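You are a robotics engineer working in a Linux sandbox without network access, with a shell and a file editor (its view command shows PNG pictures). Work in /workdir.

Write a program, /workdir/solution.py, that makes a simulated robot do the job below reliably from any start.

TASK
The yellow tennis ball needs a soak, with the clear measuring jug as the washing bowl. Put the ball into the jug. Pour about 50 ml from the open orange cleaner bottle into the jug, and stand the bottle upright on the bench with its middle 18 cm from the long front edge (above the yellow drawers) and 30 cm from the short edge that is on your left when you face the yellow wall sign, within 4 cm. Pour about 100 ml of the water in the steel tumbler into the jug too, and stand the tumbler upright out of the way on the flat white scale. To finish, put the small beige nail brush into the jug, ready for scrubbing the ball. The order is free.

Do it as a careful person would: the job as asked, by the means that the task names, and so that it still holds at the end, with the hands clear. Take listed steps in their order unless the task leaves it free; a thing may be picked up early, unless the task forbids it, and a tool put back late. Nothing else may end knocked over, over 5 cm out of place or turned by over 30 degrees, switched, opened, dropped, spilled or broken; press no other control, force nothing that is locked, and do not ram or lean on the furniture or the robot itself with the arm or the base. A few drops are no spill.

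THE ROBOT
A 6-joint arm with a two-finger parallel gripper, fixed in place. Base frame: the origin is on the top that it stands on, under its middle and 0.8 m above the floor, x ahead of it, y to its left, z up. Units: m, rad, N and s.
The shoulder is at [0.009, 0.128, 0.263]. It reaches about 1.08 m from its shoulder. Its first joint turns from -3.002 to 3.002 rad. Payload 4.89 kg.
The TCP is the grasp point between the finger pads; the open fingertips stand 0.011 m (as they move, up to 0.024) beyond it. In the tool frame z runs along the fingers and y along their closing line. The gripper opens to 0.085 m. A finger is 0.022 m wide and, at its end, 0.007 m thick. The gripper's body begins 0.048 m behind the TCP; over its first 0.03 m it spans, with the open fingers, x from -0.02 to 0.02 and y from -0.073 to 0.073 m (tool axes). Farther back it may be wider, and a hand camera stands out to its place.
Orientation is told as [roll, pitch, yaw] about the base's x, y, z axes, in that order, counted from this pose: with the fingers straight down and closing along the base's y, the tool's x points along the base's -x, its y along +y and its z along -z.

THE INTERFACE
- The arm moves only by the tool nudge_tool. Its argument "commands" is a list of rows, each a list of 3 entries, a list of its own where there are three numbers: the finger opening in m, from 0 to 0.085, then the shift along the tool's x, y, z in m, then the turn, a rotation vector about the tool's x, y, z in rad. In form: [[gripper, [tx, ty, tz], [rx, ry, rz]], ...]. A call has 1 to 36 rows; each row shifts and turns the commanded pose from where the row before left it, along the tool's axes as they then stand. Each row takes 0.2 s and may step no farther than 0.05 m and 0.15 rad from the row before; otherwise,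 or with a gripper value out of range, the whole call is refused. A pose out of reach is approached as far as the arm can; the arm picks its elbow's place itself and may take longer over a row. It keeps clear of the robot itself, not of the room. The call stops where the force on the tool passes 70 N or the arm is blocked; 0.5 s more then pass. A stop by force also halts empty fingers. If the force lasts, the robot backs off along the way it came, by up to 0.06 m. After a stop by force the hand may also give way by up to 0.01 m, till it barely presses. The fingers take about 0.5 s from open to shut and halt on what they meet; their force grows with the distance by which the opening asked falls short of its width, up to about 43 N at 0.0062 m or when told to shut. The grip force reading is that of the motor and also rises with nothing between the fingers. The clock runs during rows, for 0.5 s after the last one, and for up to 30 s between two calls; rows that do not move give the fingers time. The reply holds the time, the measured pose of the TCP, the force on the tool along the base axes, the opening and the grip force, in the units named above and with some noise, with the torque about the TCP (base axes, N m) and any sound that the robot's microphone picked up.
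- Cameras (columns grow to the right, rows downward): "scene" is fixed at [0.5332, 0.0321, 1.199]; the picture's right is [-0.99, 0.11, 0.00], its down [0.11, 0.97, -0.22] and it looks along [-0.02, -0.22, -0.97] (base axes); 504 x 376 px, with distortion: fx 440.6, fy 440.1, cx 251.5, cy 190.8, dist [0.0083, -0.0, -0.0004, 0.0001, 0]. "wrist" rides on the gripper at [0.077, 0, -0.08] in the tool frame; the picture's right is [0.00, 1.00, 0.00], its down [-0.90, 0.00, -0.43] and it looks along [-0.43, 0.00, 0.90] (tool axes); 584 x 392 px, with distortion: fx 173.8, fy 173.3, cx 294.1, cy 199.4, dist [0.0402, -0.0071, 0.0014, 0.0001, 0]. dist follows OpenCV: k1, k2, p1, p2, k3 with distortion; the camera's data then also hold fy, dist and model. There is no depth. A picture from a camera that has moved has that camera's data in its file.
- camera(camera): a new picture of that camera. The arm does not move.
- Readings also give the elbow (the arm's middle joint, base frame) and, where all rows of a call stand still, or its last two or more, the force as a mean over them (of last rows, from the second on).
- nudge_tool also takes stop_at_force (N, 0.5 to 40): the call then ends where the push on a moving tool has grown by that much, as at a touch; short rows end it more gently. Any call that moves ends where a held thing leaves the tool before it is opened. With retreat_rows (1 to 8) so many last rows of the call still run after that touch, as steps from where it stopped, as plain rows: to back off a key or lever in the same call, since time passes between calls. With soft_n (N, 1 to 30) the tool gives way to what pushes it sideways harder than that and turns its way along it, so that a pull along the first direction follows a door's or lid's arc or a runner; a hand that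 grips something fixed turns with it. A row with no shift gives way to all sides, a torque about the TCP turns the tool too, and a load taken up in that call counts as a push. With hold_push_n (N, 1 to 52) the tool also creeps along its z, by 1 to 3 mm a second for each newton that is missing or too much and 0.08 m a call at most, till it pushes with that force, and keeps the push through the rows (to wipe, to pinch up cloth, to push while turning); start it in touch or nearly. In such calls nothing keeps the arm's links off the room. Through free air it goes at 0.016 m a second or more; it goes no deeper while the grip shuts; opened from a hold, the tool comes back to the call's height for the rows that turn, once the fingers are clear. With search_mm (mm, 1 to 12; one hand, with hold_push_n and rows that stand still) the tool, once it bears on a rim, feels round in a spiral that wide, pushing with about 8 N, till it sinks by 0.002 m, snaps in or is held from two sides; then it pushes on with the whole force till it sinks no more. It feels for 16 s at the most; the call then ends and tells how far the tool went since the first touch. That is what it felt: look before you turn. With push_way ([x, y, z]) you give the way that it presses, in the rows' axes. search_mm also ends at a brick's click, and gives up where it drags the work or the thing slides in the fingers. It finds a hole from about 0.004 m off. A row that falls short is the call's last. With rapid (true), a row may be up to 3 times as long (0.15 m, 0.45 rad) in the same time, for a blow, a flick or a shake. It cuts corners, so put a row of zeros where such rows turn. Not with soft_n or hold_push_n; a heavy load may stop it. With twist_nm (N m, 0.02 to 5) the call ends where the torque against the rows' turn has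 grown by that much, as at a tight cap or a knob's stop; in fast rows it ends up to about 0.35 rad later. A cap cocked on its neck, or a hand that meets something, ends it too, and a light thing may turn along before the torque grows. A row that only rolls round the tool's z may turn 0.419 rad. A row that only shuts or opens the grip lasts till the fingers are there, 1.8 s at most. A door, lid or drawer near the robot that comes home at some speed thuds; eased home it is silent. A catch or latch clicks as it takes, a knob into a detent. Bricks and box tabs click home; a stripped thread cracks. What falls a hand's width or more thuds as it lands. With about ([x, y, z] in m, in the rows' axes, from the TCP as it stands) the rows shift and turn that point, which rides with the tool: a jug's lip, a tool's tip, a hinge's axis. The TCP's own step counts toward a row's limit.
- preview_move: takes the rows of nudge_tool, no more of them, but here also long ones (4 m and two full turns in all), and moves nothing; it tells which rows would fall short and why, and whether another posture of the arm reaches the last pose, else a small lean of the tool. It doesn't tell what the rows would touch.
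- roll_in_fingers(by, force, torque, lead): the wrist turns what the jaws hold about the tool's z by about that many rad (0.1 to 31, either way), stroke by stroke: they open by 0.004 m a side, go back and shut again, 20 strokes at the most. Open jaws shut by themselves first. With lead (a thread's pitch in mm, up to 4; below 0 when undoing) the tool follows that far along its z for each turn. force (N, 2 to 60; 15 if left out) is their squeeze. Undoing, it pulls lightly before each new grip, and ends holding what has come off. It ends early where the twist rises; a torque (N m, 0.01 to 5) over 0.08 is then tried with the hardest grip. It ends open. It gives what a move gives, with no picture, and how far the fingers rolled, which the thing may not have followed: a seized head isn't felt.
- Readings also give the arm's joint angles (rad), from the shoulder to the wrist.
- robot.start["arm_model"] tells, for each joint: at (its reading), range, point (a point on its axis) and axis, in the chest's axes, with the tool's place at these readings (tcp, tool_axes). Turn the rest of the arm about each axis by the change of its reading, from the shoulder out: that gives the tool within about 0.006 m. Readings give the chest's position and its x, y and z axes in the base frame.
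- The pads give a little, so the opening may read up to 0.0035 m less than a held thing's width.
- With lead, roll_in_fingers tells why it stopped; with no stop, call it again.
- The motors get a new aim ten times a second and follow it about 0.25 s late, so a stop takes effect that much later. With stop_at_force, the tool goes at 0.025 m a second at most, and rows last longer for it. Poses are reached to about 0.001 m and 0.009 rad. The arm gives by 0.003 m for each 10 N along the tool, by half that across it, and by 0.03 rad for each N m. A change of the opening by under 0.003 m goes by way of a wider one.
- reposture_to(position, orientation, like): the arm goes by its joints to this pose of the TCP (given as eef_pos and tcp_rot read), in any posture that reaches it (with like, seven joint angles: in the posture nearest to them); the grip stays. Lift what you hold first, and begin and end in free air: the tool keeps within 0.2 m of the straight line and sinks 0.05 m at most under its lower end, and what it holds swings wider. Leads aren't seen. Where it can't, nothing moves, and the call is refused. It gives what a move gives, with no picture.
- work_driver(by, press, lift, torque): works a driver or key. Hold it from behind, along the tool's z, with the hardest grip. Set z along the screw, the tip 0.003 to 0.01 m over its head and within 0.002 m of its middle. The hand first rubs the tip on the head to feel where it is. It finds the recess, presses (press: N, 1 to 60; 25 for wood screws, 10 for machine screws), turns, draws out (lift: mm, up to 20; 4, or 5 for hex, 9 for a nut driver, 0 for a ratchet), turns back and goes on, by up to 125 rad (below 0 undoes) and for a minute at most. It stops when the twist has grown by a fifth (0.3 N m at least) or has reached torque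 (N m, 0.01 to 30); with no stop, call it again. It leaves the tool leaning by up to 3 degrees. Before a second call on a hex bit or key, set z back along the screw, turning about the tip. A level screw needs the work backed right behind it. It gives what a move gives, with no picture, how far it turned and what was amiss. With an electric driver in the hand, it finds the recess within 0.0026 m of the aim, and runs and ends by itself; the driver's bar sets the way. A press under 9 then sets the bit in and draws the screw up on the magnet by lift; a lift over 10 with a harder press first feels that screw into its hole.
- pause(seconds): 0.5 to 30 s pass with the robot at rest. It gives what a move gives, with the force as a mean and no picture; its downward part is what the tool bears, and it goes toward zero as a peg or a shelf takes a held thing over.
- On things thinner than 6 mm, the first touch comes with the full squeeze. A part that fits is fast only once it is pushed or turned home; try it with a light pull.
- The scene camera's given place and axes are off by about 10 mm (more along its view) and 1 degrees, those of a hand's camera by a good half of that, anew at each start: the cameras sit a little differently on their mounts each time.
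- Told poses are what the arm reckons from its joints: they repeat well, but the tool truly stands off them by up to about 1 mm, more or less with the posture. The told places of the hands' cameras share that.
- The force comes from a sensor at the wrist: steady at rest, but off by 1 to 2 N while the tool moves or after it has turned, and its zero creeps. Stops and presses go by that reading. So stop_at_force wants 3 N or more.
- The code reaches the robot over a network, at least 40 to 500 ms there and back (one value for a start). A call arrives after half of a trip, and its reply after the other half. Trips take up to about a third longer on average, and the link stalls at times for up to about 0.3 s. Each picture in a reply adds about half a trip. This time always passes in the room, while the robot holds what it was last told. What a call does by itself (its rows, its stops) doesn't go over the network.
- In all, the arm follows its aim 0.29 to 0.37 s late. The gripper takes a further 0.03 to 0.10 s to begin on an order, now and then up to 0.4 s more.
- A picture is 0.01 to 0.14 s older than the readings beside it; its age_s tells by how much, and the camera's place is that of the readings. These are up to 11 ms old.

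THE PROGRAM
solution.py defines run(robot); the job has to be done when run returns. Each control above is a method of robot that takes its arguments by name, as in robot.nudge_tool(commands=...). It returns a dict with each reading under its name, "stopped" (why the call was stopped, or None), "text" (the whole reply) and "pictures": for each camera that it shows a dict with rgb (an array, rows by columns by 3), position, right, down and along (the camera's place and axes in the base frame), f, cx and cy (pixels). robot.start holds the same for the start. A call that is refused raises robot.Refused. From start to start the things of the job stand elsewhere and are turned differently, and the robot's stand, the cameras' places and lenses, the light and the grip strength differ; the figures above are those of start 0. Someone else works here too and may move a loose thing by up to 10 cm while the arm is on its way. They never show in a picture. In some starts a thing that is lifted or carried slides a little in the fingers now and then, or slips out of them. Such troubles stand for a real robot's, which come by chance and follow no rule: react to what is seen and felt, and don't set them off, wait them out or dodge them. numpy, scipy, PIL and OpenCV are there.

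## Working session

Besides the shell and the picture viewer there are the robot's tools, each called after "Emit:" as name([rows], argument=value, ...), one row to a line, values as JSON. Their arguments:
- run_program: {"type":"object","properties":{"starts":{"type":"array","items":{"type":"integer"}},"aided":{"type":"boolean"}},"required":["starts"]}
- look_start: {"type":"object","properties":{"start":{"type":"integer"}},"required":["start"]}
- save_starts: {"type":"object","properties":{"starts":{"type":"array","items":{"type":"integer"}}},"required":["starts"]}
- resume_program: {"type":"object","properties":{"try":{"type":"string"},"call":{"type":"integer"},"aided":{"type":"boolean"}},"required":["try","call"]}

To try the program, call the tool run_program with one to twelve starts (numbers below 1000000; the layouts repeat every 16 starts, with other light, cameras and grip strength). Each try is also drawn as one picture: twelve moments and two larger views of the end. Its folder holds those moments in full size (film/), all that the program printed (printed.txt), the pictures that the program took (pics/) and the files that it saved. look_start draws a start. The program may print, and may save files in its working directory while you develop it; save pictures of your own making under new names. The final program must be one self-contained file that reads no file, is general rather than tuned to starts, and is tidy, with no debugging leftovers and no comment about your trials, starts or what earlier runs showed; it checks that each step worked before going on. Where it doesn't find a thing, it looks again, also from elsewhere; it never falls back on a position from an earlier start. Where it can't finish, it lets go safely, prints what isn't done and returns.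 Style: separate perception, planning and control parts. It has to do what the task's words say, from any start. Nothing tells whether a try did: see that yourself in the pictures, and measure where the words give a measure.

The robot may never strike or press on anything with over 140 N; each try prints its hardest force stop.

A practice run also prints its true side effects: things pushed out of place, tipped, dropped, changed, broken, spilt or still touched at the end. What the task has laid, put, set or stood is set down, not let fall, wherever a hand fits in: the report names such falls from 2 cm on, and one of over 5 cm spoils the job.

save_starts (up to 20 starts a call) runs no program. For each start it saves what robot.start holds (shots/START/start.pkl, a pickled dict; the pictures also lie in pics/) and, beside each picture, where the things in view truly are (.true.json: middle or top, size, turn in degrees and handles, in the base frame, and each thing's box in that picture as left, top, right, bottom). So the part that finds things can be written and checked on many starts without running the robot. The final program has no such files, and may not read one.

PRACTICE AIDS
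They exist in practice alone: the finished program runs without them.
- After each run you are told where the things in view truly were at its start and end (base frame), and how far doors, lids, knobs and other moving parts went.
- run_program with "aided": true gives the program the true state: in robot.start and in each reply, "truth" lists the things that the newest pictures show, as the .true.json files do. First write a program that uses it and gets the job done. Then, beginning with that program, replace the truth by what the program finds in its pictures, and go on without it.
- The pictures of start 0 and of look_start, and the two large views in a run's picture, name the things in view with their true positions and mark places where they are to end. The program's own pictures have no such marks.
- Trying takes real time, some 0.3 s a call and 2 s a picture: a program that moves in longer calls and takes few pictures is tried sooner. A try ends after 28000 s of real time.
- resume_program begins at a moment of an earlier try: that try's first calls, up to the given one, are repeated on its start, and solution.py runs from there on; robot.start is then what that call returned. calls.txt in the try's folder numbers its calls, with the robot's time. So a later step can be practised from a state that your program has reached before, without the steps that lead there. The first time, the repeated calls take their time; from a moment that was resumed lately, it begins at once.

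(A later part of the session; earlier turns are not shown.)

```bash
cd /workdir && md5sum solution.py && wc -l src/*.py && cat src/g_plan.py
```

```text
fe87b8f4fbb15b2ddd9190913c588ba3  solution.py
   136 src/a_geom.py
   146 src/b_view.py
   185 src/c_bench.py
   315 src/d_things.py
   251 src/e_held.py
   530 src/g_plan.py
   163 src/h_ctrl.py
   157 src/j_scout.py
   326 src/k_job.py
  2209 total


# ======================================================================================
# Planning
# ======================================================================================

MAP_STEP = 0.005
ROOMY = 0.04  # more clearance than this makes no pose better
TIGHT = 0.008  # with less clearance than this the hand goes slowly
LINK_RADIUS, TRUNK_RADIUS = 0.06, 0.11
FOREARM_RADIUS, FOREARM_GUARD = 0.04, 0.069  # the arm keeps its gripper outside the guard
ROBOT_PLATE = np.array([[x, y, z] for x in (-0.25, 0.13) for y in (-0.24, 0.14) for z in (0, 0.11)])
MAST, MAST_GUARD = np.array([-0.115, -0.175]), 0.11  # the mast that stands on the robot's plate
CAMERA_BODY = np.array([[x, y, z] for x in (0.03, 0.102) for y in (-0.023, 0.023)
                        for z in (-0.108, -0.075)])
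APPROACH = (0.2, 0.14, 0.09, 0.045)  # the hand looks at a thing from these distances
LIFT = 0.17
EASY_LEAN = 35 * DEG  # up to this lean the hand can take any heading


@dataclass(frozen=True)
class Posture:
    joints: np.ndarray
    links: np.ndarray  # points on the middle line of the forearm and the wrist
    forearm: np.ndarray  # those of them that a sharply bent hand can meet, set closely
    trunk: np.ndarray  # points on the middle line of the column and the upper arm


class Kinematics:
    """Closed-form postures of the arm, with the elbow up."""

    def __init__(self, start):
        model = start["arm_model"]
        points = np.array(model["point"]) + start["chest position"]
        axes = np.array(model["axis"])
        self.pivot = points[0]
        self.upper_arm = np.linalg.norm(np.cross(points[3] - points[1], axes[1]))
        self.forearm = np.linalg.norm(np.cross(points[4] - points[3], axes[1]))
        self.side_offset = (points[5] - points[0]) @ axes[1]
        self.wrist_link = abs((points[6] - points[5]) @ axes[5])
        self.hand_length = (np.add(model["tcp"], start["chest position"]) - points[5]) @ axes[6]
        self.ranges = np.array(model["range"])[[0, 1, 3, 4, 5, 6]] + [0.08, -0.08]
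        self.ranges[2] = 0.4, 2.73  # keeps the elbow from stretching and from folding

    def solve(self, pose):
        """The posture for a hand pose, or None if it is out of reach."""
        axes = pose.axes
        along = axes[:, 2]
        wrist = pose.position - self.hand_length * along - self.pivot
        radius = math.hypot(wrist[0], wrist[1])
        if radius < self.side_offset + 0.05:
            return None
        base = bearing(wrist) - math.asin(self.side_offset / radius)
        out, side = level(base), level(base + math.pi / 2)
        bend = math.acos(side @ along)
        back = side * math.cos(bend) - along
        pitch = math.atan2(back @ out, back[2])
        link = out * math.cos(pitch) - UP * math.sin(pitch)
        knuckle = wrist - self.wrist_link * link
        r, z = knuckle @ out, knuckle[2]
        cosine = (r * r + z * z - self.upper_arm ** 2 - self.forearm ** 2) / (
            2 * self.upper_arm * self.forearm)
        if abs(cosine) > 1 or r < 0.08:
            return None
        elbow = math.acos(cosine)
        shoulder = math.atan2(r, z) - math.atan2(self.forearm * math.sin(elbow),
                                                 self.upper_arm + self.forearm * cosine)
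        roll = math.atan2(axes[:, 0] @ np.cross(link, along), -axes[:, 0] @ link)
        joints = np.array([base, shoulder, elbow, shoulder + elbow - pitch, bend, roll])
        if (joints < self.ranges[:, 0]).any() or (joints > self.ranges[:, 1]).any():
            return None
        chain = [self.upper_arm * (out * math.sin(shoulder) + UP * math.cos(shoulder)),
                 out * r + UP * z, knuckle, wrist, wrist + 0.09 * along]
        upper_arm = np.linspace(0, chain[0], 11) + self.side_offset * side
        links = np.linspace(chain[:-1], chain[1:], 7).reshape(-1, 3)
        moving = np.vstack([upper_arm, np.linspace(upper_arm[-1], chain[0], 5), links])
        if np.linalg.norm((self.pivot + moving)[:, :2] - MAST, axis=1).min() < MAST_GUARD:
            return None
        forearm = np.linspace(chain[:2], chain[1:3], 20).reshape(-1, 3)
        trunk = np.vstack([np.linspace(-self.pivot[2] * UP, 0.05 * UP, 8), upper_arm])
        return Posture(joints, *(self.pivot + points for points in (links, forearm, trunk)))

    def unwound(self, pose):
        """The same pose with the heading that the last joint reaches without passing its stop."""
        wrist = pose.position - self.hand_length * pose.axes[:, 2] - self.pivot
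        radius = max(math.hypot(wrist[0], wrist[1]), self.side_offset)
        base = bearing(wrist) - math.asin(self.side_offset / radius)
        return replace(pose, heading=base + (pose.heading - base) % math.tau)


def surface_points(hulls, spacing=0.012):
    """A thinned-out cloud of the corners of convex bodies and of the lines between them."""
    points = []
    for hull in hulls:
        count = min(int(np.linalg.norm(np.ptp(hull, axis=0)) / spacing) + 2, 12)
        few = hull[::1 + len(hull) // 40]
        points += [hull, np.linspace(few[:, None], few[None, :], count).reshape(-1, 3)]
    points = np.vstack(points)
    return points[np.unique(np.round(points / spacing), axis=0, return_index=True)[1]]


class Solid:
    """A convex body that tells a lower bound of the distance to it."""

    def __init__(self, corners):
        self.faces = np.unique(spatial.ConvexHull(corners).equations.round(4), axis=0)
        self.centre = corners.mean(0)
        self.radius = np.linalg.norm(corners - self.centre, axis=1).max()

    def distances(self, points):
        ways = np.linalg.norm(points - self.centre, axis=1) - self.radius
        near = ways < 0.1
        ways[near] = (points[near] @ self.faces[:, :3].T + self.faces[:, 3]).max(1)
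        return ways


def solids_of(thing):
    hulls = thing.hulls()
    if thing.kind is JUG:
        hulls.append(thing.to_base(np.vstack([JUG_HANDLE + [0.004, y, 0] for y in (-0.012, 0.012)]
                                             + [[[-0.072, 0, JUG_HEIGHT]]])))
    return [Solid(hull) for hull in hulls]


class Room:
    """All that the arm has to keep clear of: walls, clutter and the things of the job."""

    def __init__(self, bench, heights, things):
        self.bench = bench
        self.solids = {}
        self.plate = Solid(ROBOT_PLATE)
        cells = bench.cells(MAP_STEP).reshape(-1, 3) + 0.016 * UP
        known = self.plate.distances(cells) < 0.015
        for thing in things:
            self.note(thing)
            margin = 0.025 if thing.kind in GRIPS else 0.012
            known |= self.solids[thing.kind][0].distances(cells) < margin
        heights = np.where(known.reshape(heights.shape), 0, heights)
        heights = ndimage.grey_closing(ndimage.grey_opening(heights, 3), 6)
        levels = np.arange(0, TALLEST_CLUTTER + 0.06, MAP_STEP)
        free = levels >= 1.1 * heights[..., None]
        self.field = MAP_STEP * np.where(free, ndimage.distance_transform_edt(free) - 0.5,
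                                         0.5 - ndimage.distance_transform_edt(~free))

    def note(self, thing):
        self.solids[thing.kind] = solids_of(thing)

    def forget(self, kind):
        self.solids.pop(kind, None)

    def distances(self, points, ignore=()):
        """How far these points are from the nearest obstacle, the bench top aside."""
        along, across = self.bench.from_left(points), self.bench.from_front(points)
        index = np.array([along, across, points[:, 2]]) / MAP_STEP
        inside = np.clip(index, 0, np.array(self.field.shape)[:, None] - 1)
        mapped = ndimage.map_coordinates(self.field, inside, order=1)
        beyond = np.linalg.norm(index - inside, axis=0) * MAP_STEP
        ways = [np.where(beyond > 0, np.hypot(mapped, beyond), mapped),
                along, BENCH_DEPTH - 0.02 - across, self.plate.distances(points)]
        ways += [solid.distances(points) for kind, solids in self.solids.items()
                 if kind not in ignore for solid in solids]
        return np.min(ways, axis=0)


@dataclass(frozen=True)
class Stance:
    """One way for the hand to stand to a thing that it takes. Angles are in degrees here."""
    lean: float
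    cant: float = 0.0
    short: float = 0.0  # how far the grasp point stays short of the thing's axis
    skew: float = 0.0  # how far the shutting fingers have to turn the thing
    cost: float = 0.0


def stances(leans, cants=(0,), shorts=(0.0,), skews=(0,)):
    """All combinations, which cost the more the less plain they are."""
    return tuple(Stance(lean, cant, short, skew,
                        2e-4 * lean + 7e-4 * (abs(cant) + abs(skew)) + 0.3 * abs(short))
                 for lean, cant, short, skew in product(leans, cants, shorts, skews))


@dataclass(frozen=True)
class Grip:
    """How a kind of thing is taken."""
    height: float  # of the grasp point
    opening: float  # on the way in and out
    squeeze: float  # the opening that is asked while it is held
    widths: tuple  # the opening that is read while it is held
    stances: tuple
    last_resorts: tuple = ()  # stances for fully open fingers, where the others have no room


# A vessel is not poured with less lean than in its first stance, since it would swing in the grip.
GRIPS = {
    BOTTLE: Grip(0.148, FULL_OPENING, 0.0, (0.052, 0.067),
                 (Stance(58, short=0.003), Stance(61, short=0.002),
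                  Stance(52, short=0.01, cost=0.05),
                  *(Stance(52, short=0.01, skew=skew, cost=0.055) for skew in (16, -16)))),
    TUMBLER: Grip(0.077, FULL_OPENING, 0.0, (0.056, 0.074), (Stance(35),)),
    BALL: Grip(0.035, FULL_OPENING, 0.05, (0.0505, 0.067), stances((0, 15, 30, 45))),
    BRUSH: Grip(0.032, 0.056, 0.0, (0.028, 0.046),
                stances((0, 15, 30, 45, 58), (0, 12, -12, 24, -24), (0.0, 0.02, -0.02)),
                stances((0, 30, 45, 58), (0, 12, -12), (0.0, 0.02), (16, -16, 32, -32))),
}


def line(start, goal, pivot=np.zeros(3)):
    """Poses that take a point of the tool along a straight line while the hand turns evenly."""
    ends = [np.append(pose.to_base(pivot), pose.angles) for pose in (start, goal)]
    count = int((np.abs(ends[1] - ends[0]) / [0.02, 0.02, 0.02, 0.1, 0.05, 0.05]).max()) + 2
    return [Pose.putting(pivot, row[:3], *row[3:]) for row in np.linspace(*ends, count)]


def swing(start, goal, pivot):
    """Poses that swing round the arm's first joint from one pose to another."""
    ends = [np.array([bearing(p.position - pivot), distance(p.position, pivot), p.position[2],
                      *p.angles]) for p in (start, goal)]
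    count = int((np.abs(ends[1] - ends[0]) / [0.04, 0.025, 0.025, 0.12, 0.1, 0.1]).max()) + 2
    return [Pose(at_height(pivot + radius * level(angle), z), *angles)
            for angle, radius, z, *angles in np.linspace(*ends, count)]


class Planner:
    """Chooses hand poses and routes that are in reach and keep clear of the room."""

    HEADINGS = np.arange(0, 360, 10) * DEG

    def __init__(self, kinematics, room, camera):
        self.kinematics, self.room = kinematics, room
        self.camera = camera  # its place in the tool frame
        self.gripper = surface_points(hand_hulls(FULL_OPENING))
        self.shunned = []  # poses that the hand did not get to

    @staticmethod
    def body(opening, load=None):
        """Points of the hand and of what it holds, in the tool frame."""
        return surface_points(hand_hulls(opening) + [CAMERA_BODY] + (load.hulls() if load else []))

    def meets_forearm(self, forearm, body):
        return (spatial.distance.cdist(forearm, self.gripper).min() < FOREARM_GUARD
                or spatial.distance.cdist(forearm, body).min() < FOREARM_RADIUS)

    def clearance(self, poses, body, ignore=(), enough=-1.0):
        """The least clearance over some poses; -1 where one is out of reach or under enough.

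        An elbow that is nearly stretched or folded counts as little clearance.
        """
        least = 1.0
        for pose in poses:
            posture = self.kinematics.solve(pose)
            if posture is None:
                return -1.0
            points = pose.to_base(body)
            off_trunk = spatial.distance.cdist(points, posture.trunk).min() - TRUNK_RADIUS
            if off_trunk < 0 or self.meets_forearm(pose.to_tool(posture.forearm), body):
                return -1.0
            least = min(least, self.room.distances(points, ignore).min(), off_trunk + 0.015,
                        self.room.distances(posture.links).min() - LINK_RADIUS,
                        posture.links[:, 2].min() - LINK_RADIUS,
                        0.15 * (posture.joints[2] - 0.3), 0.5 * (2.74 - posture.joints[2]))
            if least < enough:
                return -1.0
        return least

    def best(self, options, body, ignore, what):
        """The best of some (poses, cost) options: the roomiest, with its cost taken off."""
        rooms, worths = [-0.008, 0.015, ROOMY], [-0.054, 0.015, ROOMY]
        winner, top = None, -1.0
        options = [(poses, cost + 0.1 * self.setbacks(poses)) for poses, cost in options]
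        for poses, cost in sorted(options, key=lambda option: option[1]):
            if ROOMY - cost <= top:
                break
            room = self.clearance(poses, body, ignore, np.interp(top + cost, worths, rooms))
            if room > -1 and np.interp(room, rooms, worths) - cost > top:
                winner, top = poses, np.interp(room, rooms, worths) - cost
        if winner is None:
            raise NoRoom(f"there is no room to {what}")
        return winner

    def setbacks(self, poses):
        """How often the hand has failed to get to a pose like one of these."""
        return sum(any(distance(pose.position, other.position) < 0.06
                       and np.abs(wrap(pose.angles - other.angles)).max() < 14 * DEG
                       for pose in poses) for other in self.shunned)

    def effort(self, pose, now):
        """A small cost for turning the hand far and for ending near the last joint's stop."""
        pose = self.kinematics.unwound(pose)
        from_stop = abs(wrap(pose.heading - bearing(pose.position - self.kinematics.pivot) + 0.2))
        return 0.002 * abs(pose.heading - now.heading) + 0.01 * max(0.5 - from_stop, 0)

    def route(self, start, goal, body):
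        """Paths that lead up, across and down, at the lowest height that is roomy."""
        if self.clearance([start], body) == -1:
            better = self.escape(start, body)
            return [line(start, better)] + self.route(better, goal, body)
        goal = self.kinematics.unwound(goal)
        at_ends = min(self.clearance([pose], body) for pose in (start, goal))
        found, top = None, min(0.005, at_ends - 0.005)
        for z in np.arange(min(start.position[2], goal.position[2]), 0.6, 0.03):
            first, last = start.raised_to(z), goal.raised_to(z)
            up, down = line(start, first), line(last, goal)
            if self.clearance(up + down, body) < min(0.01, at_ends - 0.003):
                break
            for across in self.crossings(first, last):
                room = self.clearance(across, body, enough=top)
                if room > max(top, -1) and self.unbroken(across):
                    found, top = [up, across, down], room
                    if top >= ROOMY:
                        return found
        if found is None:
            self.shunned.append(goal)
            raise NoWay("there is no free way for the hand")
        return found

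    def escape(self, start, body):
        """A pose well in reach that is near to one at the edge of it."""
        outward = level(bearing(start.position - self.kinematics.pivot))
        options = [([replace(start.shifted(way * outward + rise * UP), lean=start.lean + lean,
                             heading=start.heading + spin)],
                    0.3 * (abs(way) + rise) + 0.05 * (abs(lean) + abs(spin)))
                   for way, rise, lean, spin in product((0, -0.03, 0.03, -0.08, 0.08), (0, 0.04),
                                                        (0, -0.15, 0.15), (0, -0.2, 0.2))]
        return self.best(options, body, (), "move on")[0]

    def crossings(self, first, last):
        """A plain swing, and swings by way of a distance and a lean that let the hand turn."""
        pivot = self.kinematics.pivot
        z = max(first.position[2], last.position[2])
        inner = [replace(pose, position=at_height(
            pivot + 0.5 * level(bearing(pose.position - pivot)), z)) for pose in (first, last)]
        turned = [Pose(pose.position, *other.angles) for pose, other in zip(inner, inner[::-1])]
        eased = [[replace(pose, lean=min(pose.lean, EASY_LEAN)) for pose in poses]
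                 for poses in ((first, last), inner)]
        for stops in ([], turned[:1], turned[1:], inner, *eased):
            poses = [first, *stops, last]
            yield [first] + [pose for a, b in zip(poses, poses[1:])
                             for pose in swing(a, b, pivot)[1:]]

    def unbroken(self, path):
        rolls = [self.kinematics.solve(pose).joints[-1] for pose in path]
        return np.abs(np.diff(rolls)).max() < 1

    def look(self, spot, targets, view, now, load):
        """The pose that puts the camera at a spot and shows it most of the target points."""
        leans = np.array([12, 25, 38] if load else [0, 12, 25, 38]) * DEG
        options = []
        for heading, lean in product(self.HEADINGS[::2], leans):
            pose = Pose.putting(CAMERA_IN_TOOL, spot, heading, lean)
            seen = view.sees(view.from_tool(pose.to_tool(targets)))
            options.append(([pose], 0.05 * (1 - seen.mean()) + self.effort(pose, now)))
        return self.best(options, self.body(FULL_OPENING, load), (), "look from there")[0]

    @staticmethod
    def ways_in(pose, cost):
        """Options that lead to a pose: the pose, the points of its approach, and a lift."""
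        for slope, share in product({min(pose.lean, EASY_LEAN), pose.lean / 3}, (1.0, 0.7)):
            poses = [pose.backed_off(share * way, slope) for way in (0,) + APPROACH + (0.02,)]
            poses += [pose.shifted(rise * UP) for rise in (0.05, 0.1, LIFT)]
            yield poses, cost + 0.015 * (min(pose.lean, EASY_LEAN) - slope) + 0.02 * (1 - share)

    def taking(self, thing, heading, stance):
        height = GRIPS[thing.kind].height + 2e-4 * abs(stance.cant)
        place = thing.foot + height * UP - stance.short * level(heading)
        return self.kinematics.unwound(
            Pose(place, heading + stance.skew * DEG, stance.lean * DEG, stance.cant * DEG))

    def blindness(self, thing, pose):
        """A cost for holding the bottle so that the camera sees little of what is in it."""
        if thing.kind is not BOTTLE:
            return 0.0
        return 0.1 * abs(neck_slant(Load.taken(thing, pose), self.camera) - 42 * DEG)

    def grasp(self, thing, now):
        """A grasp, the shifts from it to the points of its approach, and the opening for it."""
        grip = GRIPS[thing.kind]
        with suppress(NoRoom):
            return self.grasp_among(grip.stances, grip.opening, thing, now)
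        return self.grasp_among(grip.last_resorts, FULL_OPENING, thing, now)

    def grasp_among(self, choice, opening, thing, now):
        headings = (thing.yaw, thing.yaw + math.pi) if thing.kind.turns else self.HEADINGS
        options = []
        for heading, stance in product(headings, choice):
            pose = self.taking(thing, heading, stance)
            options += self.ways_in(pose, stance.cost + self.blindness(thing, pose)
                                    + self.effort(pose, now))
        grasp, *way = self.best(options, self.body(opening), [thing.kind],
                                f"take the {thing.kind.name}")
        return grasp, [pose.position - grasp.position for pose in way[:len(APPROACH)]], opening

    def set_down(self, load, goal, now, support):
        """The pose that stands a load at or near a goal, and the shift that clears the hand.

        It favours the headings at which the thing can be taken again in its first stance.
        """
        grip, options = GRIPS[load.kind], []
        empty = self.body(grip.opening)
        for heading in self.HEADINGS:
            again = self.taking(Thing(load.kind, goal), heading, grip.stances[0])
            awkward = all(self.clearance(poses, empty, [support], 0.015) < 0
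                          for poses, _ in self.ways_in(again, 0))
            for shift in [np.zeros(3), *ring(0.018, 0, 6)]:
                pose = self.kinematics.unwound(load.standing(goal + shift, heading))
                options += self.ways_in(pose, 0.03 * awkward + self.effort(pose, now)
                                        + 1.5 * np.linalg.norm(shift))
        pose, clear, *_ = self.best(options, self.body(FULL_OPENING, load), [support],
                                    f"stand the {load.kind.name}")
        return pose, clear.position - pose.position

    def release(self, load, jug, now):
        """The pose that holds a load as deep in the jug as the hand's knuckles let it."""
        middle = np.vstack(load.hulls()).mean(0) * [1, 0, 0]
        place = at_height(jug.foot, JUG_HEIGHT - 0.012)
        options = []
        for heading in self.HEADINGS:
            pose = self.kinematics.unwound(Pose.putting(middle, place, heading, 0.0))
            options.append(([pose, pose.shifted(0.12 * UP)], self.effort(pose, now)))
        return self.best(options, self.body(FULL_OPENING), [JUG], "reach into the jug")[0]


def bottle_keeps(tilt):
    return np.interp(tilt / DEG, (90, 98, 104), (462, 262, 132))


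def tumbler_keeps(tilt):
    return water_under(TUMBLER_HEIGHT - tumbler_bore(TUMBLER_HEIGHT) * math.tan(tilt), tilt) + 6


@dataclass(frozen=True, eq=False)
class Dose:
    """What is poured from a vessel, and how. Tilts are in degrees here."""
    liquid: str
    amount: float
    tolerance: float
    vessel: Kind
    lip: np.ndarray
    in_hand: object  # (View, Load) -> (the load as it is seen, how much is in it)
    keeps: object  # a tilt in rad -> how much stays in the vessel
    usual_fill: float
    reserve: float  # the first go stays this much short, and later ones less and less
    tilts: tuple  # the range in which it pours
    way_down: tuple  # the tilts at which the hand stops to look
    way_back: tuple  # the same after a go; at the first of them the liquid runs back and settles
    waits: tuple  # in s, between the pictures while the liquid runs out


CLEANER = Dose("cleaner", 50, 5, BOTTLE, np.array([BOTTLE_MOUTH, 0, BOTTLE_LIP]), bottle_in_hand,
               bottle_keeps, 386, 30, (90, 102), (50, 56, 62, 76, 82, 83, 84, 85, 86),
               (78, 83, 84, 85, 86, 87), (1.5, 2, 3, 4, 6, 8))
WATER = Dose("water", 100, 7, TUMBLER, np.array([TUMBLER_RIM, 0, TUMBLER_HEIGHT]), tumbler_in_hand,
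             tumbler_keeps, 155, 0, (45, 80), (10, 24, 34), (36, 30, 24), (1.5, 1.5, 2))


class Account:
    """Keeps count of what has run out of a vessel, and tells how far to tilt it for the rest."""

    GOES = 8

    def __init__(self, dose):
        self.dose = dose
        self.full = self.left = dose.usual_fill
        self.goes = 0
        self.surplus = 0.0  # how much more stays in the vessel than its tilt lets expect

    @property
    def poured(self):
        return self.full - self.left

    def before_go(self, amounts):
        """Enters the amounts that the pictures of a new grip show, if there are any."""
        if self.goes:
            self.left = np.median(amounts + [self.left])
            self.surplus -= self.dose.reserve / 2
        else:
            self.full = self.left = np.median(amounts + [self.dose.usual_fill])

    def next_tilt(self):
        dose = self.dose
        if self.goes == self.GOES:
            raise Failure(f"too little {dose.liquid} runs out")
        reserve = dose.reserve * min(1 - self.poured / dose.amount, 1) ** 2
        aim = self.full - dose.amount + reserve - self.surplus
        self.goes += 1
        tilts = np.linspace(*dose.tilts, 200) * DEG
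        return tilts[np.argmin([abs(dose.keeps(tilt) - aim) for tilt in tilts])]

    def after_go(self, tilt, amounts):
        """Enters what should be left after a tilt, and what the pictures show of it."""
        expected = self.dose.keeps(tilt)
        self.left = np.median(amounts + [min(self.left, expected + self.surplus)])
        if amounts:
            self.surplus = self.left - expected


class Pour:
    """The hand poses that tilt a held vessel about its lip, just above the jug."""

    GAP = 0.02

    def __init__(self, dose, jug, heading):
        self.dose, self.jug, self.heading = dose, jug, heading
        self.own_points = surface_points(dose.vessel.hulls + [dose.lip[None]])
        self.hand_points = surface_points(hand_hulls(0.065))

    def pose(self, load, tilt):
        spot = at_height(self.jug.foot - 0.012 * level(self.heading), 0)
        pose = Pose.putting(load.to_tool(self.dose.lip), spot, self.heading,
                            load.upright_lean - tilt)
        points = pose.to_base(np.vstack([load.to_tool(self.own_points), self.hand_points]))
        beyond_rim = np.linalg.norm((points - self.jug.foot)[:, :2], axis=1) - JUG_RIM - 0.04
        needed = JUG_HEIGHT + self.GAP - np.clip(beyond_rim, 0, 0.02) - points[:, 2]
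        return pose.shifted(needed.max() * UP)

    def path(self, load, now, tilt):
        first = load.upright_lean - now.lean
        tilts = np.linspace(first, tilt, int(abs(tilt - first) / (2 * DEG)) + 2)
        return [now] + [self.pose(load, between) for between in tilts[1:]]

    @classmethod
    def plan(cls, planner, dose, load, jug, now):
        """Chooses the side to pour from, with room to spare for a vessel that sags in the grip."""
        pour = cls(dose, jug, 0.0)
        options = []
        for pour.heading in planner.HEADINGS:
            poses = [pour.pose(load, tilt) for tilt in np.linspace(0, dose.tilts[1] + 4, 7) * DEG]
            options.append((poses, planner.effort(poses[0], now)))
        poses = planner.best(options, planner.body(0.065, load), [JUG], "pour")
        pour.heading = planner.kinematics.unwound(poses[0]).heading
        return pour
```

```bash
cd /workdir && cat src/k_job.py
```

```text
# ======================================================================================
# The job: its steps
# ======================================================================================

BOTTLE_FROM_LEFT, BOTTLE_FROM_FRONT = 0.30, 0.18
NEAR_GOAL = 0.027
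TRIES, NEW_GRIPS = 8, 3


class Job:
    """Each step can begin again after a mishap, and returns once its result has been checked."""

    def __init__(self, robot):
        self.hand = Hand(robot, Kinematics(robot.start))
        self.scout = Scout(self.hand)
        self.accounts = {dose: Account(dose) for dose in (CLEANER, WATER)}
        self.first_grip = None  # how the load lay in the fingers when it was taken
        self.new_grips = Counter()

    @property
    def planner(self):
        return self.scout.planner

    # ---- taking and letting go ---------------------------------------------------------

    def take(self, kind):
        hand = self.hand
        if hand.holds(kind):
            return
        self.put_back()
        grasp, approach, opening = self.planner.grasp(self.scout.where(kind), hand.pose)
        hand.opening = opening
        hand.travel(grasp.shifted(approach[0]), self.planner)
        try:
            self.close_in(kind, grasp, approach)
        except Mishap:
            hand.set_opening(opening)
            hand.move(grasp.shifted(approach[0]), GENTLE)
            raise
        hand.load = Load.taken(self.scout.things[kind], hand.pose)
        self.track(standing=True)
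        self.first_grip = hand.load
        self.scout.room.forget(kind)
        hand.move(hand.pose.shifted(0.02 * UP), CREEP)
        hand.move(hand.pose.shifted((LIFT - 0.02) * UP), GENTLE)

    def close_in(self, kind, grasp, approach):
        """Goes in step by step, aiming anew by a picture at each, and shuts the fingers."""
        hand, grip, first = self.hand, GRIPS[kind], self.scout.things[kind]
        for shift in approach[1:] + [np.zeros(3)]:
            self.scout.watch(kind)
            thing = self.scout.things[kind]
            aim = replace(grasp, position=thing.to_base(first.to_own(grasp.position)),
                          heading=grasp.heading + thing.yaw - first.yaw)
            if hand.move(aim.shifted(shift), GENTLE, touch=7):
                if np.linalg.norm(hand.position - aim.position) > 0.007:
                    self.scout.in_doubt.add(kind)
                    raise Mishap(f"the hand touched something on its way to the {kind.name}")
                hand.move(hand.pose.shifted(0.1 * approach[-1]), CREEP)
        hand.set_opening(grip.squeeze)
        if not grip.widths[0] < hand.width < grip.widths[1]:
            self.scout.in_doubt.add(kind)
            raise Mishap(f"the fingers missed the {kind.name}")

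    def track(self, view=None, standing=False):
        """Sees how a held vessel lies in the fingers. Gives how much is in it, if that shows."""
        hand = self.hand
        for dose in (CLEANER, WATER):
            if hand.holds(dose.vessel) and not hand.barely_holds():
                load, amount = dose.in_hand(view or hand.look(), hand.load, standing)
                hand.load = load or hand.load.out_of_sight()
                return amount
        return None

    def ask_new_grip(self, reason):
        """Has the load taken anew, unless that has been done often enough."""
        kind = self.hand.load.kind
        if self.new_grips[kind] < NEW_GRIPS or self.hand.barely_holds():
            self.new_grips[kind] += 1
            raise Sagged(reason)

    def check_grip(self):
        load, first = self.hand.load, self.first_grip
        if first.upright_lean < (GRIPS[load.kind].stances[0].lean - 3) * DEG:
            self.ask_new_grip(f"the {load.kind.name} has to be turned before it can be poured")
        if (load.slack or np.linalg.norm(load.grasp_point - first.grasp_point) > 0.012
                or abs(load.upright_lean - first.upright_lean) > 12 * DEG):
            self.ask_new_grip(f"the {load.kind.name} has slid in the fingers")

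    def set_down(self, goal, support=None):
        """Lowers the held thing until it is felt to stand, and lets go of it."""
        hand, kind = self.hand, self.hand.load.kind
        pose, clear = self.planner.set_down(hand.load, goal, hand.pose, support)
        place = pose.to_base(hand.load.foot)
        hand.travel(pose.shifted(LIFT * UP), self.planner)
        for height in (0.09, 0.05, 0.04):
            self.track()
            pose = hand.load.standing(place, pose.heading)
            hand.move(pose.shifted((height + hand.load.slack) * UP), GENTLE)
        if self.feel_down(pose) > 0.04 + hand.load.slack:
            self.scout.in_doubt.update([support] if support else [])
            raise Blocked(f"the {kind.name} was not felt to stand", pose)
        hand.load = None
        hand.set_opening(GRIPS[kind].opening)
        self.scout.note(Thing(kind, place, pose.heading))
        hand.move(hand.pose.shifted(clear), GENTLE)

    def feel_down(self, pose):
        """How far above a pose the load comes to bear twice in a row; endless if it does not."""
        last = math.inf
        for _ in range(6):
            if not self.hand.move(pose.shifted(-0.03 * UP), FEEL, touch=3.5):
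                break
            above = self.hand.position[2] - pose.position[2]
            if abs(above - last) < 0.004:
                return above
            last = above
        return math.inf

    def put_back(self):
        """Frees the hand by standing what it holds where that was taken from."""
        if self.hand.load:
            self.set_down(self.scout.things[self.hand.load.kind].foot, None)

    # ---- pouring -----------------------------------------------------------------------

    def tilt(self, pour, tilt, pace=GENTLE):
        self.hand.follow(pour.path(self.hand.load, self.hand.pose, tilt), pace)

    def stop_at(self, pour, tilt):
        """The view at a tilt, and a list of the amount that it shows, if it shows one."""
        self.tilt(pour, tilt * DEG)
        view = self.hand.look()
        amount = self.track(view)
        return view, [] if amount is None else [amount]

    def lead_in(self, pour):
        """Tilts to just short of pouring, with an eye on grip and jug. Gives the amounts seen."""
        scout, dose = self.scout, pour.dose
        amounts, sightings = [], 0
        for tilt in dose.way_down:
            view, amount = self.stop_at(pour, tilt)
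            amounts += amount
            self.check_grip()
            sightings += scout.watch(JUG, view)
            pour.jug = scout.things[JUG]
        if not sightings and not scout.false_alarms[JUG]:
            scout.in_doubt.add(JUG)
            raise Mishap("the jug is out of sight")
        if not amounts:
            self.ask_new_grip(f"the {dose.liquid} does not show in the {dose.vessel.name}")
        return amounts

    def let_run(self, pour, tilt):
        """Keeps the vessel at a tilt, even if it sags in the grip, while the liquid runs out."""
        hand = self.hand
        self.tilt(pour, tilt - 8 * DEG)
        self.track()
        self.check_grip()
        for _ in range(4):
            self.tilt(pour, tilt, CREEP)
            for seconds in pour.dose.waits:
                hand.wait(seconds)
                self.track()
                if hand.load.tilt(hand.axes) < tilt - 0.4 * DEG:
                    break
            else:
                return

    def gauge(self, pour):
        """The amounts that the vessel shows after a go; none if they do not agree."""
        for _ in range(2):
            self.tilt(pour, pour.dose.way_back[0] * DEG)
            self.hand.wait(3)
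            amounts = [amount for tilt in pour.dose.way_back
                       for amount in self.stop_at(pour, tilt)[1]]
            if len(amounts) > 1 and np.median(np.abs(amounts - np.median(amounts))) < 7:
                return amounts
        return []

    def measure_out(self, pour):
        """Pours, gauges what is left, and tops up until the dose is out."""
        hand, dose, account = self.hand, pour.dose, self.accounts[pour.dose]
        account.before_go(self.lead_in(pour))
        while account.poured < dose.amount - dose.tolerance:
            self.let_run(pour, account.next_tilt())
            steepest = hand.axes
            amounts = self.gauge(pour)
            account.after_go(hand.load.tilt(steepest), amounts)
            if not amounts:
                self.ask_new_grip(f"the {dose.liquid} cannot be gauged")

    # ---- the steps ---------------------------------------------------------------------

    def pour(self, dose):
        hand = self.hand
        self.scout.where(JUG)
        self.take(dose.vessel)
        self.track()
        self.check_grip()
        pour = Pour.plan(self.planner, dose, hand.load, self.scout.where(JUG), hand.pose)
        hand.travel(pour.pose(hand.load, 0).shifted(0.04 * UP), self.planner)
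        self.track()
        self.check_grip()
        hand.move(pour.pose(hand.load, 0), GENTLE)
        try:
            self.measure_out(pour)
        finally:
            if hand.load:
                self.tilt(pour, 0)
        poured = self.accounts[dose].poured
        print(f"Poured about {poured:.0f} ml of {dose.liquid}.")
        if poured > dose.amount + 3 * dose.tolerance:
            raise Failure(f"too much {dose.liquid} ran out")

    def goal_of(self, kind):
        """Where a vessel is to stand, and the thing that it stands on."""
        if kind is BOTTLE:
            return self.scout.bench.point(BOTTLE_FROM_LEFT, BOTTLE_FROM_FRONT), None
        return self.scout.where(SCALE).to_base(SCALE_PAN), SCALE

    def at_goal(self, kind):
        return (not self.hand.holds(kind)
                and distance(self.scout.where(kind).foot, self.goal_of(kind)[0]) < NEAR_GOAL)

    def stand(self, kind):
        scout, support = self.scout, self.goal_of(kind)[1]
        if not self.at_goal(kind):
            self.take(kind)
            if support:
                scout.visit(support, 0.35)
            self.set_down(*self.goal_of(kind))
        view = scout.visit(kind, 0.45).view
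        if support:
            scout.watch(support, view)
        if not self.at_goal(kind):
            raise Mishap(f"the {kind.name} stands off its place")

    def see_cleaner(self):
        if not self.scout.shows_in_jug(cleaner_likeness, 0.005):
            raise Failure("no cleaner shows in the jug")

    def put_in_jug(self, kind):
        hand, scout = self.hand, self.scout
        if kind in scout.in_doubt and scout.shows_in_jug(kind.likeness, 0.06):
            return
        self.take(kind)
        pose = self.planner.release(hand.load, scout.where(JUG), hand.pose)
        hand.travel(pose.shifted(0.12 * UP), self.planner)
        for height in (0.06, 0.0):
            before = scout.things[JUG].foot
            scout.watch(JUG)
            pose = pose.shifted(scout.things[JUG].foot - before)
            if hand.move(pose.shifted(height * UP), GENTLE, touch=4):
                break
        if hand.position[2] > pose.position[2] + 0.015:
            hand.move(pose.shifted(0.12 * UP), GENTLE)
            scout.in_doubt.add(JUG)
            raise Sagged(f"the {kind.name} did not go into the jug's mouth")
        hand.load = None
        hand.set_opening(0.072 if kind is BALL else 0.048, 3)
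        scout.lose(kind, pose.position)
        hand.move(pose.shifted(0.12 * UP), GENTLE)
        if not scout.shows_in_jug(kind.likeness, 0.06):
            raise Mishap(f"the {kind.name} does not show in the jug")

    # ---- the whole ---------------------------------------------------------------------

    def recover(self, mishap):
        """Gets the hand into free air again."""
        hand = self.hand
        if isinstance(mishap, Slipped):
            hand.set_opening(GRIPS[mishap.kind].opening)
            self.scout.lose(mishap.kind, hand.position)
        if isinstance(mishap, Blocked) and self.planner:
            self.planner.shunned.append(mishap.goal)
        if isinstance(mishap, (Slipped, Blocked, Sagged)):
            hand.move(hand.pose.raised_to(0.3), GENTLE)
            hand.wait(2)
        if isinstance(mishap, Sagged):
            self.put_back()

    def persist(self, step, *arguments):
        """Does a step, anew after each mishap. Gives the reason if it stays undone."""
        self.scout.false_alarms.clear()
        mishap = None
        for _ in range(TRIES):
            try:
                if mishap:
                    self.recover(mishap)
                step(*arguments)
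                return None
            except Mishap as new_mishap:
                mishap = new_mishap
                print(f"Trying again, since {mishap}.")
            except Failure as failure:
                return failure
        return mishap

    def run(self):
        failure = self.persist(self.scout.survey)
        if failure:
            print(f"Nothing is done, since {failure}.")
            return
        steps = (("pour the cleaner", self.pour, CLEANER),
                 ("stand the bottle", self.stand, BOTTLE),
                 ("see the cleaner in the jug", self.see_cleaner),
                 ("pour the water", self.pour, WATER),
                 ("stand the tumbler", self.stand, TUMBLER),
                 ("put the ball in", self.put_in_jug, BALL),
                 ("put the brush in", self.put_in_jug, BRUSH),
                 ("stand the bottle", self.stand, BOTTLE),
                 ("stand the tumbler", self.stand, TUMBLER),
                 ("free the hand", self.put_back))
        outcomes = {name: self.persist(*step) for name, *step in steps}
        for name, failure in outcomes.items():
            if failure:
                print(f"Not done: {name}, since {failure}.")
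        if not any(outcomes.values()):
            print("The job is done.")


def run(robot):
    Job(robot).run()
```

```bash
cd /workdir && cat src/e_held.py
```

```text
# ======================================================================================
# Perception: what the hand holds, and the liquids
# ======================================================================================

NEAREST_SIGHT = 0.018  # the camera does not show what is nearer


@dataclass(frozen=True)
class Load:
    """A held thing: its foot and its axes in the tool frame."""
    kind: Kind
    foot: np.ndarray
    axes: np.ndarray
    slack: float = 0.0  # how much farther down it may have slid unseen

    @classmethod
    def taken(cls, thing, pose):
        """A thing as it lies between the shut fingers, which centre it and turn it their way."""
        pose = replace(pose, cant=0.0)
        foot = pose.to_tool(thing.foot) * [1, 0, 1]
        return cls(thing.kind, foot, pose.axes.T @ turn(pose.heading * UP))

    @property
    def upright_lean(self):
        """The lean of the hand at which the thing stands upright."""
        return math.atan2(self.axes[0, 2], -self.axes[2, 2])

    def to_tool(self, own_points):
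        return self.foot + own_points @ self.axes.T

    def to_own(self, tool_points):
        return (tool_points - self.foot) @ self.axes

    @property
    def grasp_point(self):
        return self.to_own(np.zeros(3))

    def moved(self, shift, pitch=0.0, roll=0.0, pivot=np.zeros(3)):
        """Shifted in the fingers along its own axes, and turned about a point of the tool."""
        rotation = turn([roll, pitch, 0.0])
        return Load(self.kind, pivot + rotation @ (self.foot + self.axes @ shift - pivot),
                    rotation @ self.axes)

    def out_of_sight(self):
        """At worst it now hangs by its very top."""
        top = np.vstack(self.kind.hulls)[:, 2].max()
        return replace(self, slack=max(top - self.grasp_point[2], 0) + 0.01)

    def up(self, hand_axes_):
        """The room's vertical in the thing's own axes."""
        return (hand_axes_ @ self.axes)[2]

    def tilt(self, hand_axes_):
        return math.acos(np.clip(self.up(hand_axes_)[2], -1, 1))

    def hulls(self):
        return [self.to_tool(hull - drop * UP) for hull in self.kind.hulls
                for drop in {0.0, self.slack}]

    def standing(self, place, heading):
        """The hand pose that stands the thing on a place."""
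        return Pose.putting(self.foot, place, heading, self.upright_lean)


def snap(view, curve, edges, start, spread, windows):
    """Fits a curve, given as points by curve(values), to the edges in a picture.

    edges(pixels) tells the edge strength along rows of pixels that cross the curve outward.
    The values are kept near their start by their spread. The search narrows by the windows,
    in pixels. Gives the values and the share of the visible curve that lies on an edge.
    """
    values = np.array(start, float)
    beside_palm = view.uncovered(hand_hulls(view.opening)[-1:], 2)
    for window in windows:
        pixels = view.project(curve(values))
        tangents = np.gradient(pixels, axis=0)
        normals = tangents[:, ::-1] * [1, -1] / (np.linalg.norm(tangents, axis=1)[:, None] + 1e-9)
        normals *= np.sign(((pixels - pixels.mean(0)) * normals).sum())
        offsets = np.arange(-window - 3, window + 3.1, 0.5)
        across = pixels[:, None] + offsets[:, None] * normals[:, None]
        visible = ndimage.minimum_filter1d(sample_pixels(beside_palm, across), 9) > 0.99
        visible &= view.depth(curve(values))[:, None] > NEAREST_SIGHT
        strength = edges(across) * visible * (np.abs(offsets) <= window)
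        best = np.clip((strength / (1 + (offsets / window) ** 2)).argmax(1), 1, len(offsets) - 2)
        before, peak, after = (strength[np.arange(len(best)), best + k] for k in (-1, 0, 1))
        found = offsets[best] + np.clip(
            0.25 * (before - after) / np.minimum(before - 2 * peak + after, -1e-9), -0.5, 0.5)
        weights = np.clip(peak, 0, 1)

        def misses(trial):
            return ((view.project(curve(trial)) - pixels) * normals).sum(1) - found

        def misfit(trial):
            tolerance = max(0.5, window / 6)
            miss = misses(trial) / tolerance
            robust = np.sign(miss) * np.sqrt(weights * np.log1p(miss ** 2))
            return np.append(robust, (trial - start) / spread)

        values = optimize.least_squares(misfit, values, x_scale=spread, max_nfev=30).x
    on_edge = (np.abs(misses(values)) < 1.2) & (weights > 0.25)
    return values, on_edge.sum() / (visible[:, len(offsets) // 2].sum() + 5)


def falling_edges(image, usual):
    """Edge strength as the outward drop of an image, as a share of the usual drop."""
    def edges(across):
        return -ndimage.gaussian_filter1d(sample_pixels(image, across), 2, axis=1, order=1) / usual
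    return edges


def mouth_edges(view, far):
    """Edge strength as the end of the orange on the far rows, and as any change on the others."""
    rgb = cv2.GaussianBlur(view.rgb, (0, 0), 0.8)

    def edges(across):
        colours = sample_pixels(rgb, across)
        orange = np.percentile(colours[..., 0] - colours[..., 1], 75, axis=1).clip(15, None)
        slope = ndimage.gaussian_filter1d(colours, 1.5, axis=1, order=1) / orange[:, None, None]
        beyond = np.roll(colours, -6, axis=1) + 3
        ends = (slope[..., 1] - slope[..., 0]) * ramp(beyond[..., 1] / beyond[..., 0], 0.62, 0.75)
        return np.where(far[:, None], ends, np.linalg.norm(slope, axis=-1)) / 0.06
    return edges


def fit_rim(view, rim, edges, load, spread, windows, pivot=np.zeros(3)):
    """A held vessel moved so that its rim lies on the picture's edges, and how much of it does.

    The spread tells how freely it shifts along its three axes, pitches and rolls.
    """
    def moved(values):
        change = values * spread
        return load.moved(change[:3], *change[3:], pivot)

    values, share = snap(view, lambda values: view.from_tool(moved(values).to_tool(rim)), edges,
                         np.zeros(5), np.ones(5), windows)
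    return moved(values), share


def bottle_in_hand(view, load, standing):
    """The held bottle as the rim of its mouth shows it, and its weight; None if not seen.

    While it stands it is upright, and only its place between the flat pads is open. After that
    it can also swing about them. The rim's shape tells such a swing from a sideways slide.
    """
    rim, mouth = ring(BOTTLE_MOUTH, BOTTLE_HEIGHT, 120), BOTTLE_HEIGHT * UP
    fit = partial(fit_rim, view, rim, mouth_edges(view, rim[:, 0] > -0.3 * BOTTLE_MOUTH))
    spread = (0.004, 0.003, 0.004, 0, 0) if standing else (0, 0.002, 0.004, 0.05, 0)
    pads = -0.005 * load.axes[:, 2]  # the middle of where they bear
    best, top = fit(load, spread, (4, 2), pads)
    for slide, sag in product((0, 0.008, 0.02, 0.035), (0,) if standing else (0, 7, 14, 21, -7)):
        if top > 0.66:
            break
        guess = load.moved(-slide * UP, sag * DEG, 0, pads)
        found, share = fit(guess, spread, (30, 14, 6, 3), pads)
        if share > top + 0.08:
            best, top = found, share
    if not standing:
        place = best.to_tool(mouth)
        slid = replace(load, foot=load.foot + place - load.to_tool(mouth))
        best, top = max((fit(guess, (0.004, 0.002, 0.004, 0.05, 0), (3, 2), place)
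                         for guess in (best, slid)), key=lambda result: result[1])
    return (best, bottle_weight(view, best)) if top > 0.45 else (None, None)


def neck_slant(load, camera):
    """How slantwise a camera, at a place in the tool frame, looks into the held bottle's neck."""
    x, _, z = load.to_own(camera)
    return math.atan2(-x, z - BOTTLE_NECK)


def bottle_weight(view, load):
    """The weight in g of the nearly level bottle, or None if its blue cleaner does not show.

    Through the mouth the camera sees how far the cleaner has run up the bottle's shoulder.
    """
    off_axis = np.arange(0.04, 0.017, -0.0001)
    shoulder = np.column_stack([off_axis, np.zeros_like(off_axis), 0.2473 - off_axis / 0.541])
    camera = load.to_own(view.in_tool)
    for z in (BOTTLE_HEIGHT, BOTTLE_NECK):  # the line of sight has to pass both ends of the neck
        passing = camera + (shoulder - camera) * (camera[2] - z) / (camera[2] - shoulder[:, 2:])
        shoulder = shoulder[np.linalg.norm(passing[:, :2], axis=1) < BOTTLE_MOUTH - 0.001]
    past = load.tilt(view.hand_axes) / DEG - 84
    if len(shoulder) < 30 or not -3 < past < 5 or neck_slant(load, view.in_tool) < 29.5 * DEG:
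        return None
    strips = shoulder + np.array([[[0, y, 0]] for y in (-0.0015, 0, 0.0015)])
    red, _, blue = view.sample(cv2.GaussianBlur(view.rgb, (0, 0), 0.7),
                               view.from_tool(load.to_tool(strips))).mean(0).T
    shallow = np.argmax(red > blue) - 8
    if not 0 < shallow < len(red) - 20 or blue[:shallow].mean() < 1.2 * red[:shallow].mean():
        return None
    tip = shallow + ndimage.gaussian_filter1d(blue, 3, order=1)[shallow:shallow + 26].argmin()
    reach = 1000 * shoulder[tip, 0]  # in mm from the axis; close to the neck it tells little
    return 371.5 - 20.4 * past - 17.9 * (reach - 25) if reach > 20.3 else None


def tumbler_bore(z):
    return 0.0248 + 0.095 * z


def water_under(height, tilt):
    """The ml that the tilted tumbler holds under a surface which meets its axis at a height."""
    z = np.linspace(0.004, TUMBLER_HEIGHT, 200)
    chord = np.clip((height - z) / max(math.tan(tilt), 1e-6) / tumbler_bore(z), -1, 1)
    wet = math.pi / 2 + np.arcsin(chord) + chord * np.sqrt(1 - chord ** 2)
    return 1.02e6 * (wet * tumbler_bore(z) ** 2).mean() * np.ptp(z)


def tumbler_in_hand(view, load, standing):
    """The held tumbler, and the ml of water in it; None for what is not seen.

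    Its rim gives its place, and the level waterline gives its lean.
    """
    rim = np.roll(ring(TUMBLER_RIM, TUMBLER_HEIGHT, 120), 27, 0)[:55]  # not before the fingers
    light = np.log(cv2.GaussianBlur(view.rgb.mean(-1), (0, 0), 0.7) + 10)
    edges = falling_edges(-light, 0.05)
    best, top = None, 0.5
    for down, out in product((0, 0.012, 0.024), (0, 0.012, -0.012, 0.024)):
        found, share = fit_rim(view, rim, edges, load.moved(np.array([out, 0, -down])),
                               (0.003, 0.002, 0.004, 0, 0), (14, 8, 4, 2))
        share -= 3 * np.linalg.norm(found.foot - load.foot)
        if share > top:
            best, top = found, share
        if top > 0.8:
            break
    if standing or best is None or best.tilt(view.hand_axes) > 42 * DEG:
        return best, None
    return fit_waterline(view, best, falling_edges(light, 0.04))


def fit_waterline(view, load, edges):
    """The tumbler turned about its rim so that its waterline fits, and the ml under that line."""
    def leaning(values):
        return load.moved(np.zeros(3), *values[1:], load.to_tool(TUMBLER_HEIGHT * UP))

    def waterline(values):
        up, circle = leaning(values).up(view.hand_axes), ring(1, 0, 72)
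        rise = circle @ up / up[2]
        z = (values[0] - tumbler_bore(0) * rise) / (1 + (tumbler_bore(1) - tumbler_bore(0)) * rise)
        z = np.clip(z, 0.004, TUMBLER_HEIGHT)[:, None]
        return view.from_tool(leaning(values).to_tool(circle * tumbler_bore(z) + z * UP))

    for pitch, window in ((0, 5), (0, 12), (0.15, 10), (-0.15, 10)):
        fits = [snap(view, waterline, edges, np.array([height, pitch, 0]),
                     np.array([0.01, 0.05, 0.04]), (window, 3, 2))
                for height in np.arange(0.025, 0.09, 0.012)]
        values, share = max(fits, key=lambda fit: fit[1] * (fit[0][0] > 0.018))
        if share > 0.82:
            return leaning(values), water_under(values[0], leaning(values).tilt(view.hand_axes))
    return load, None
```

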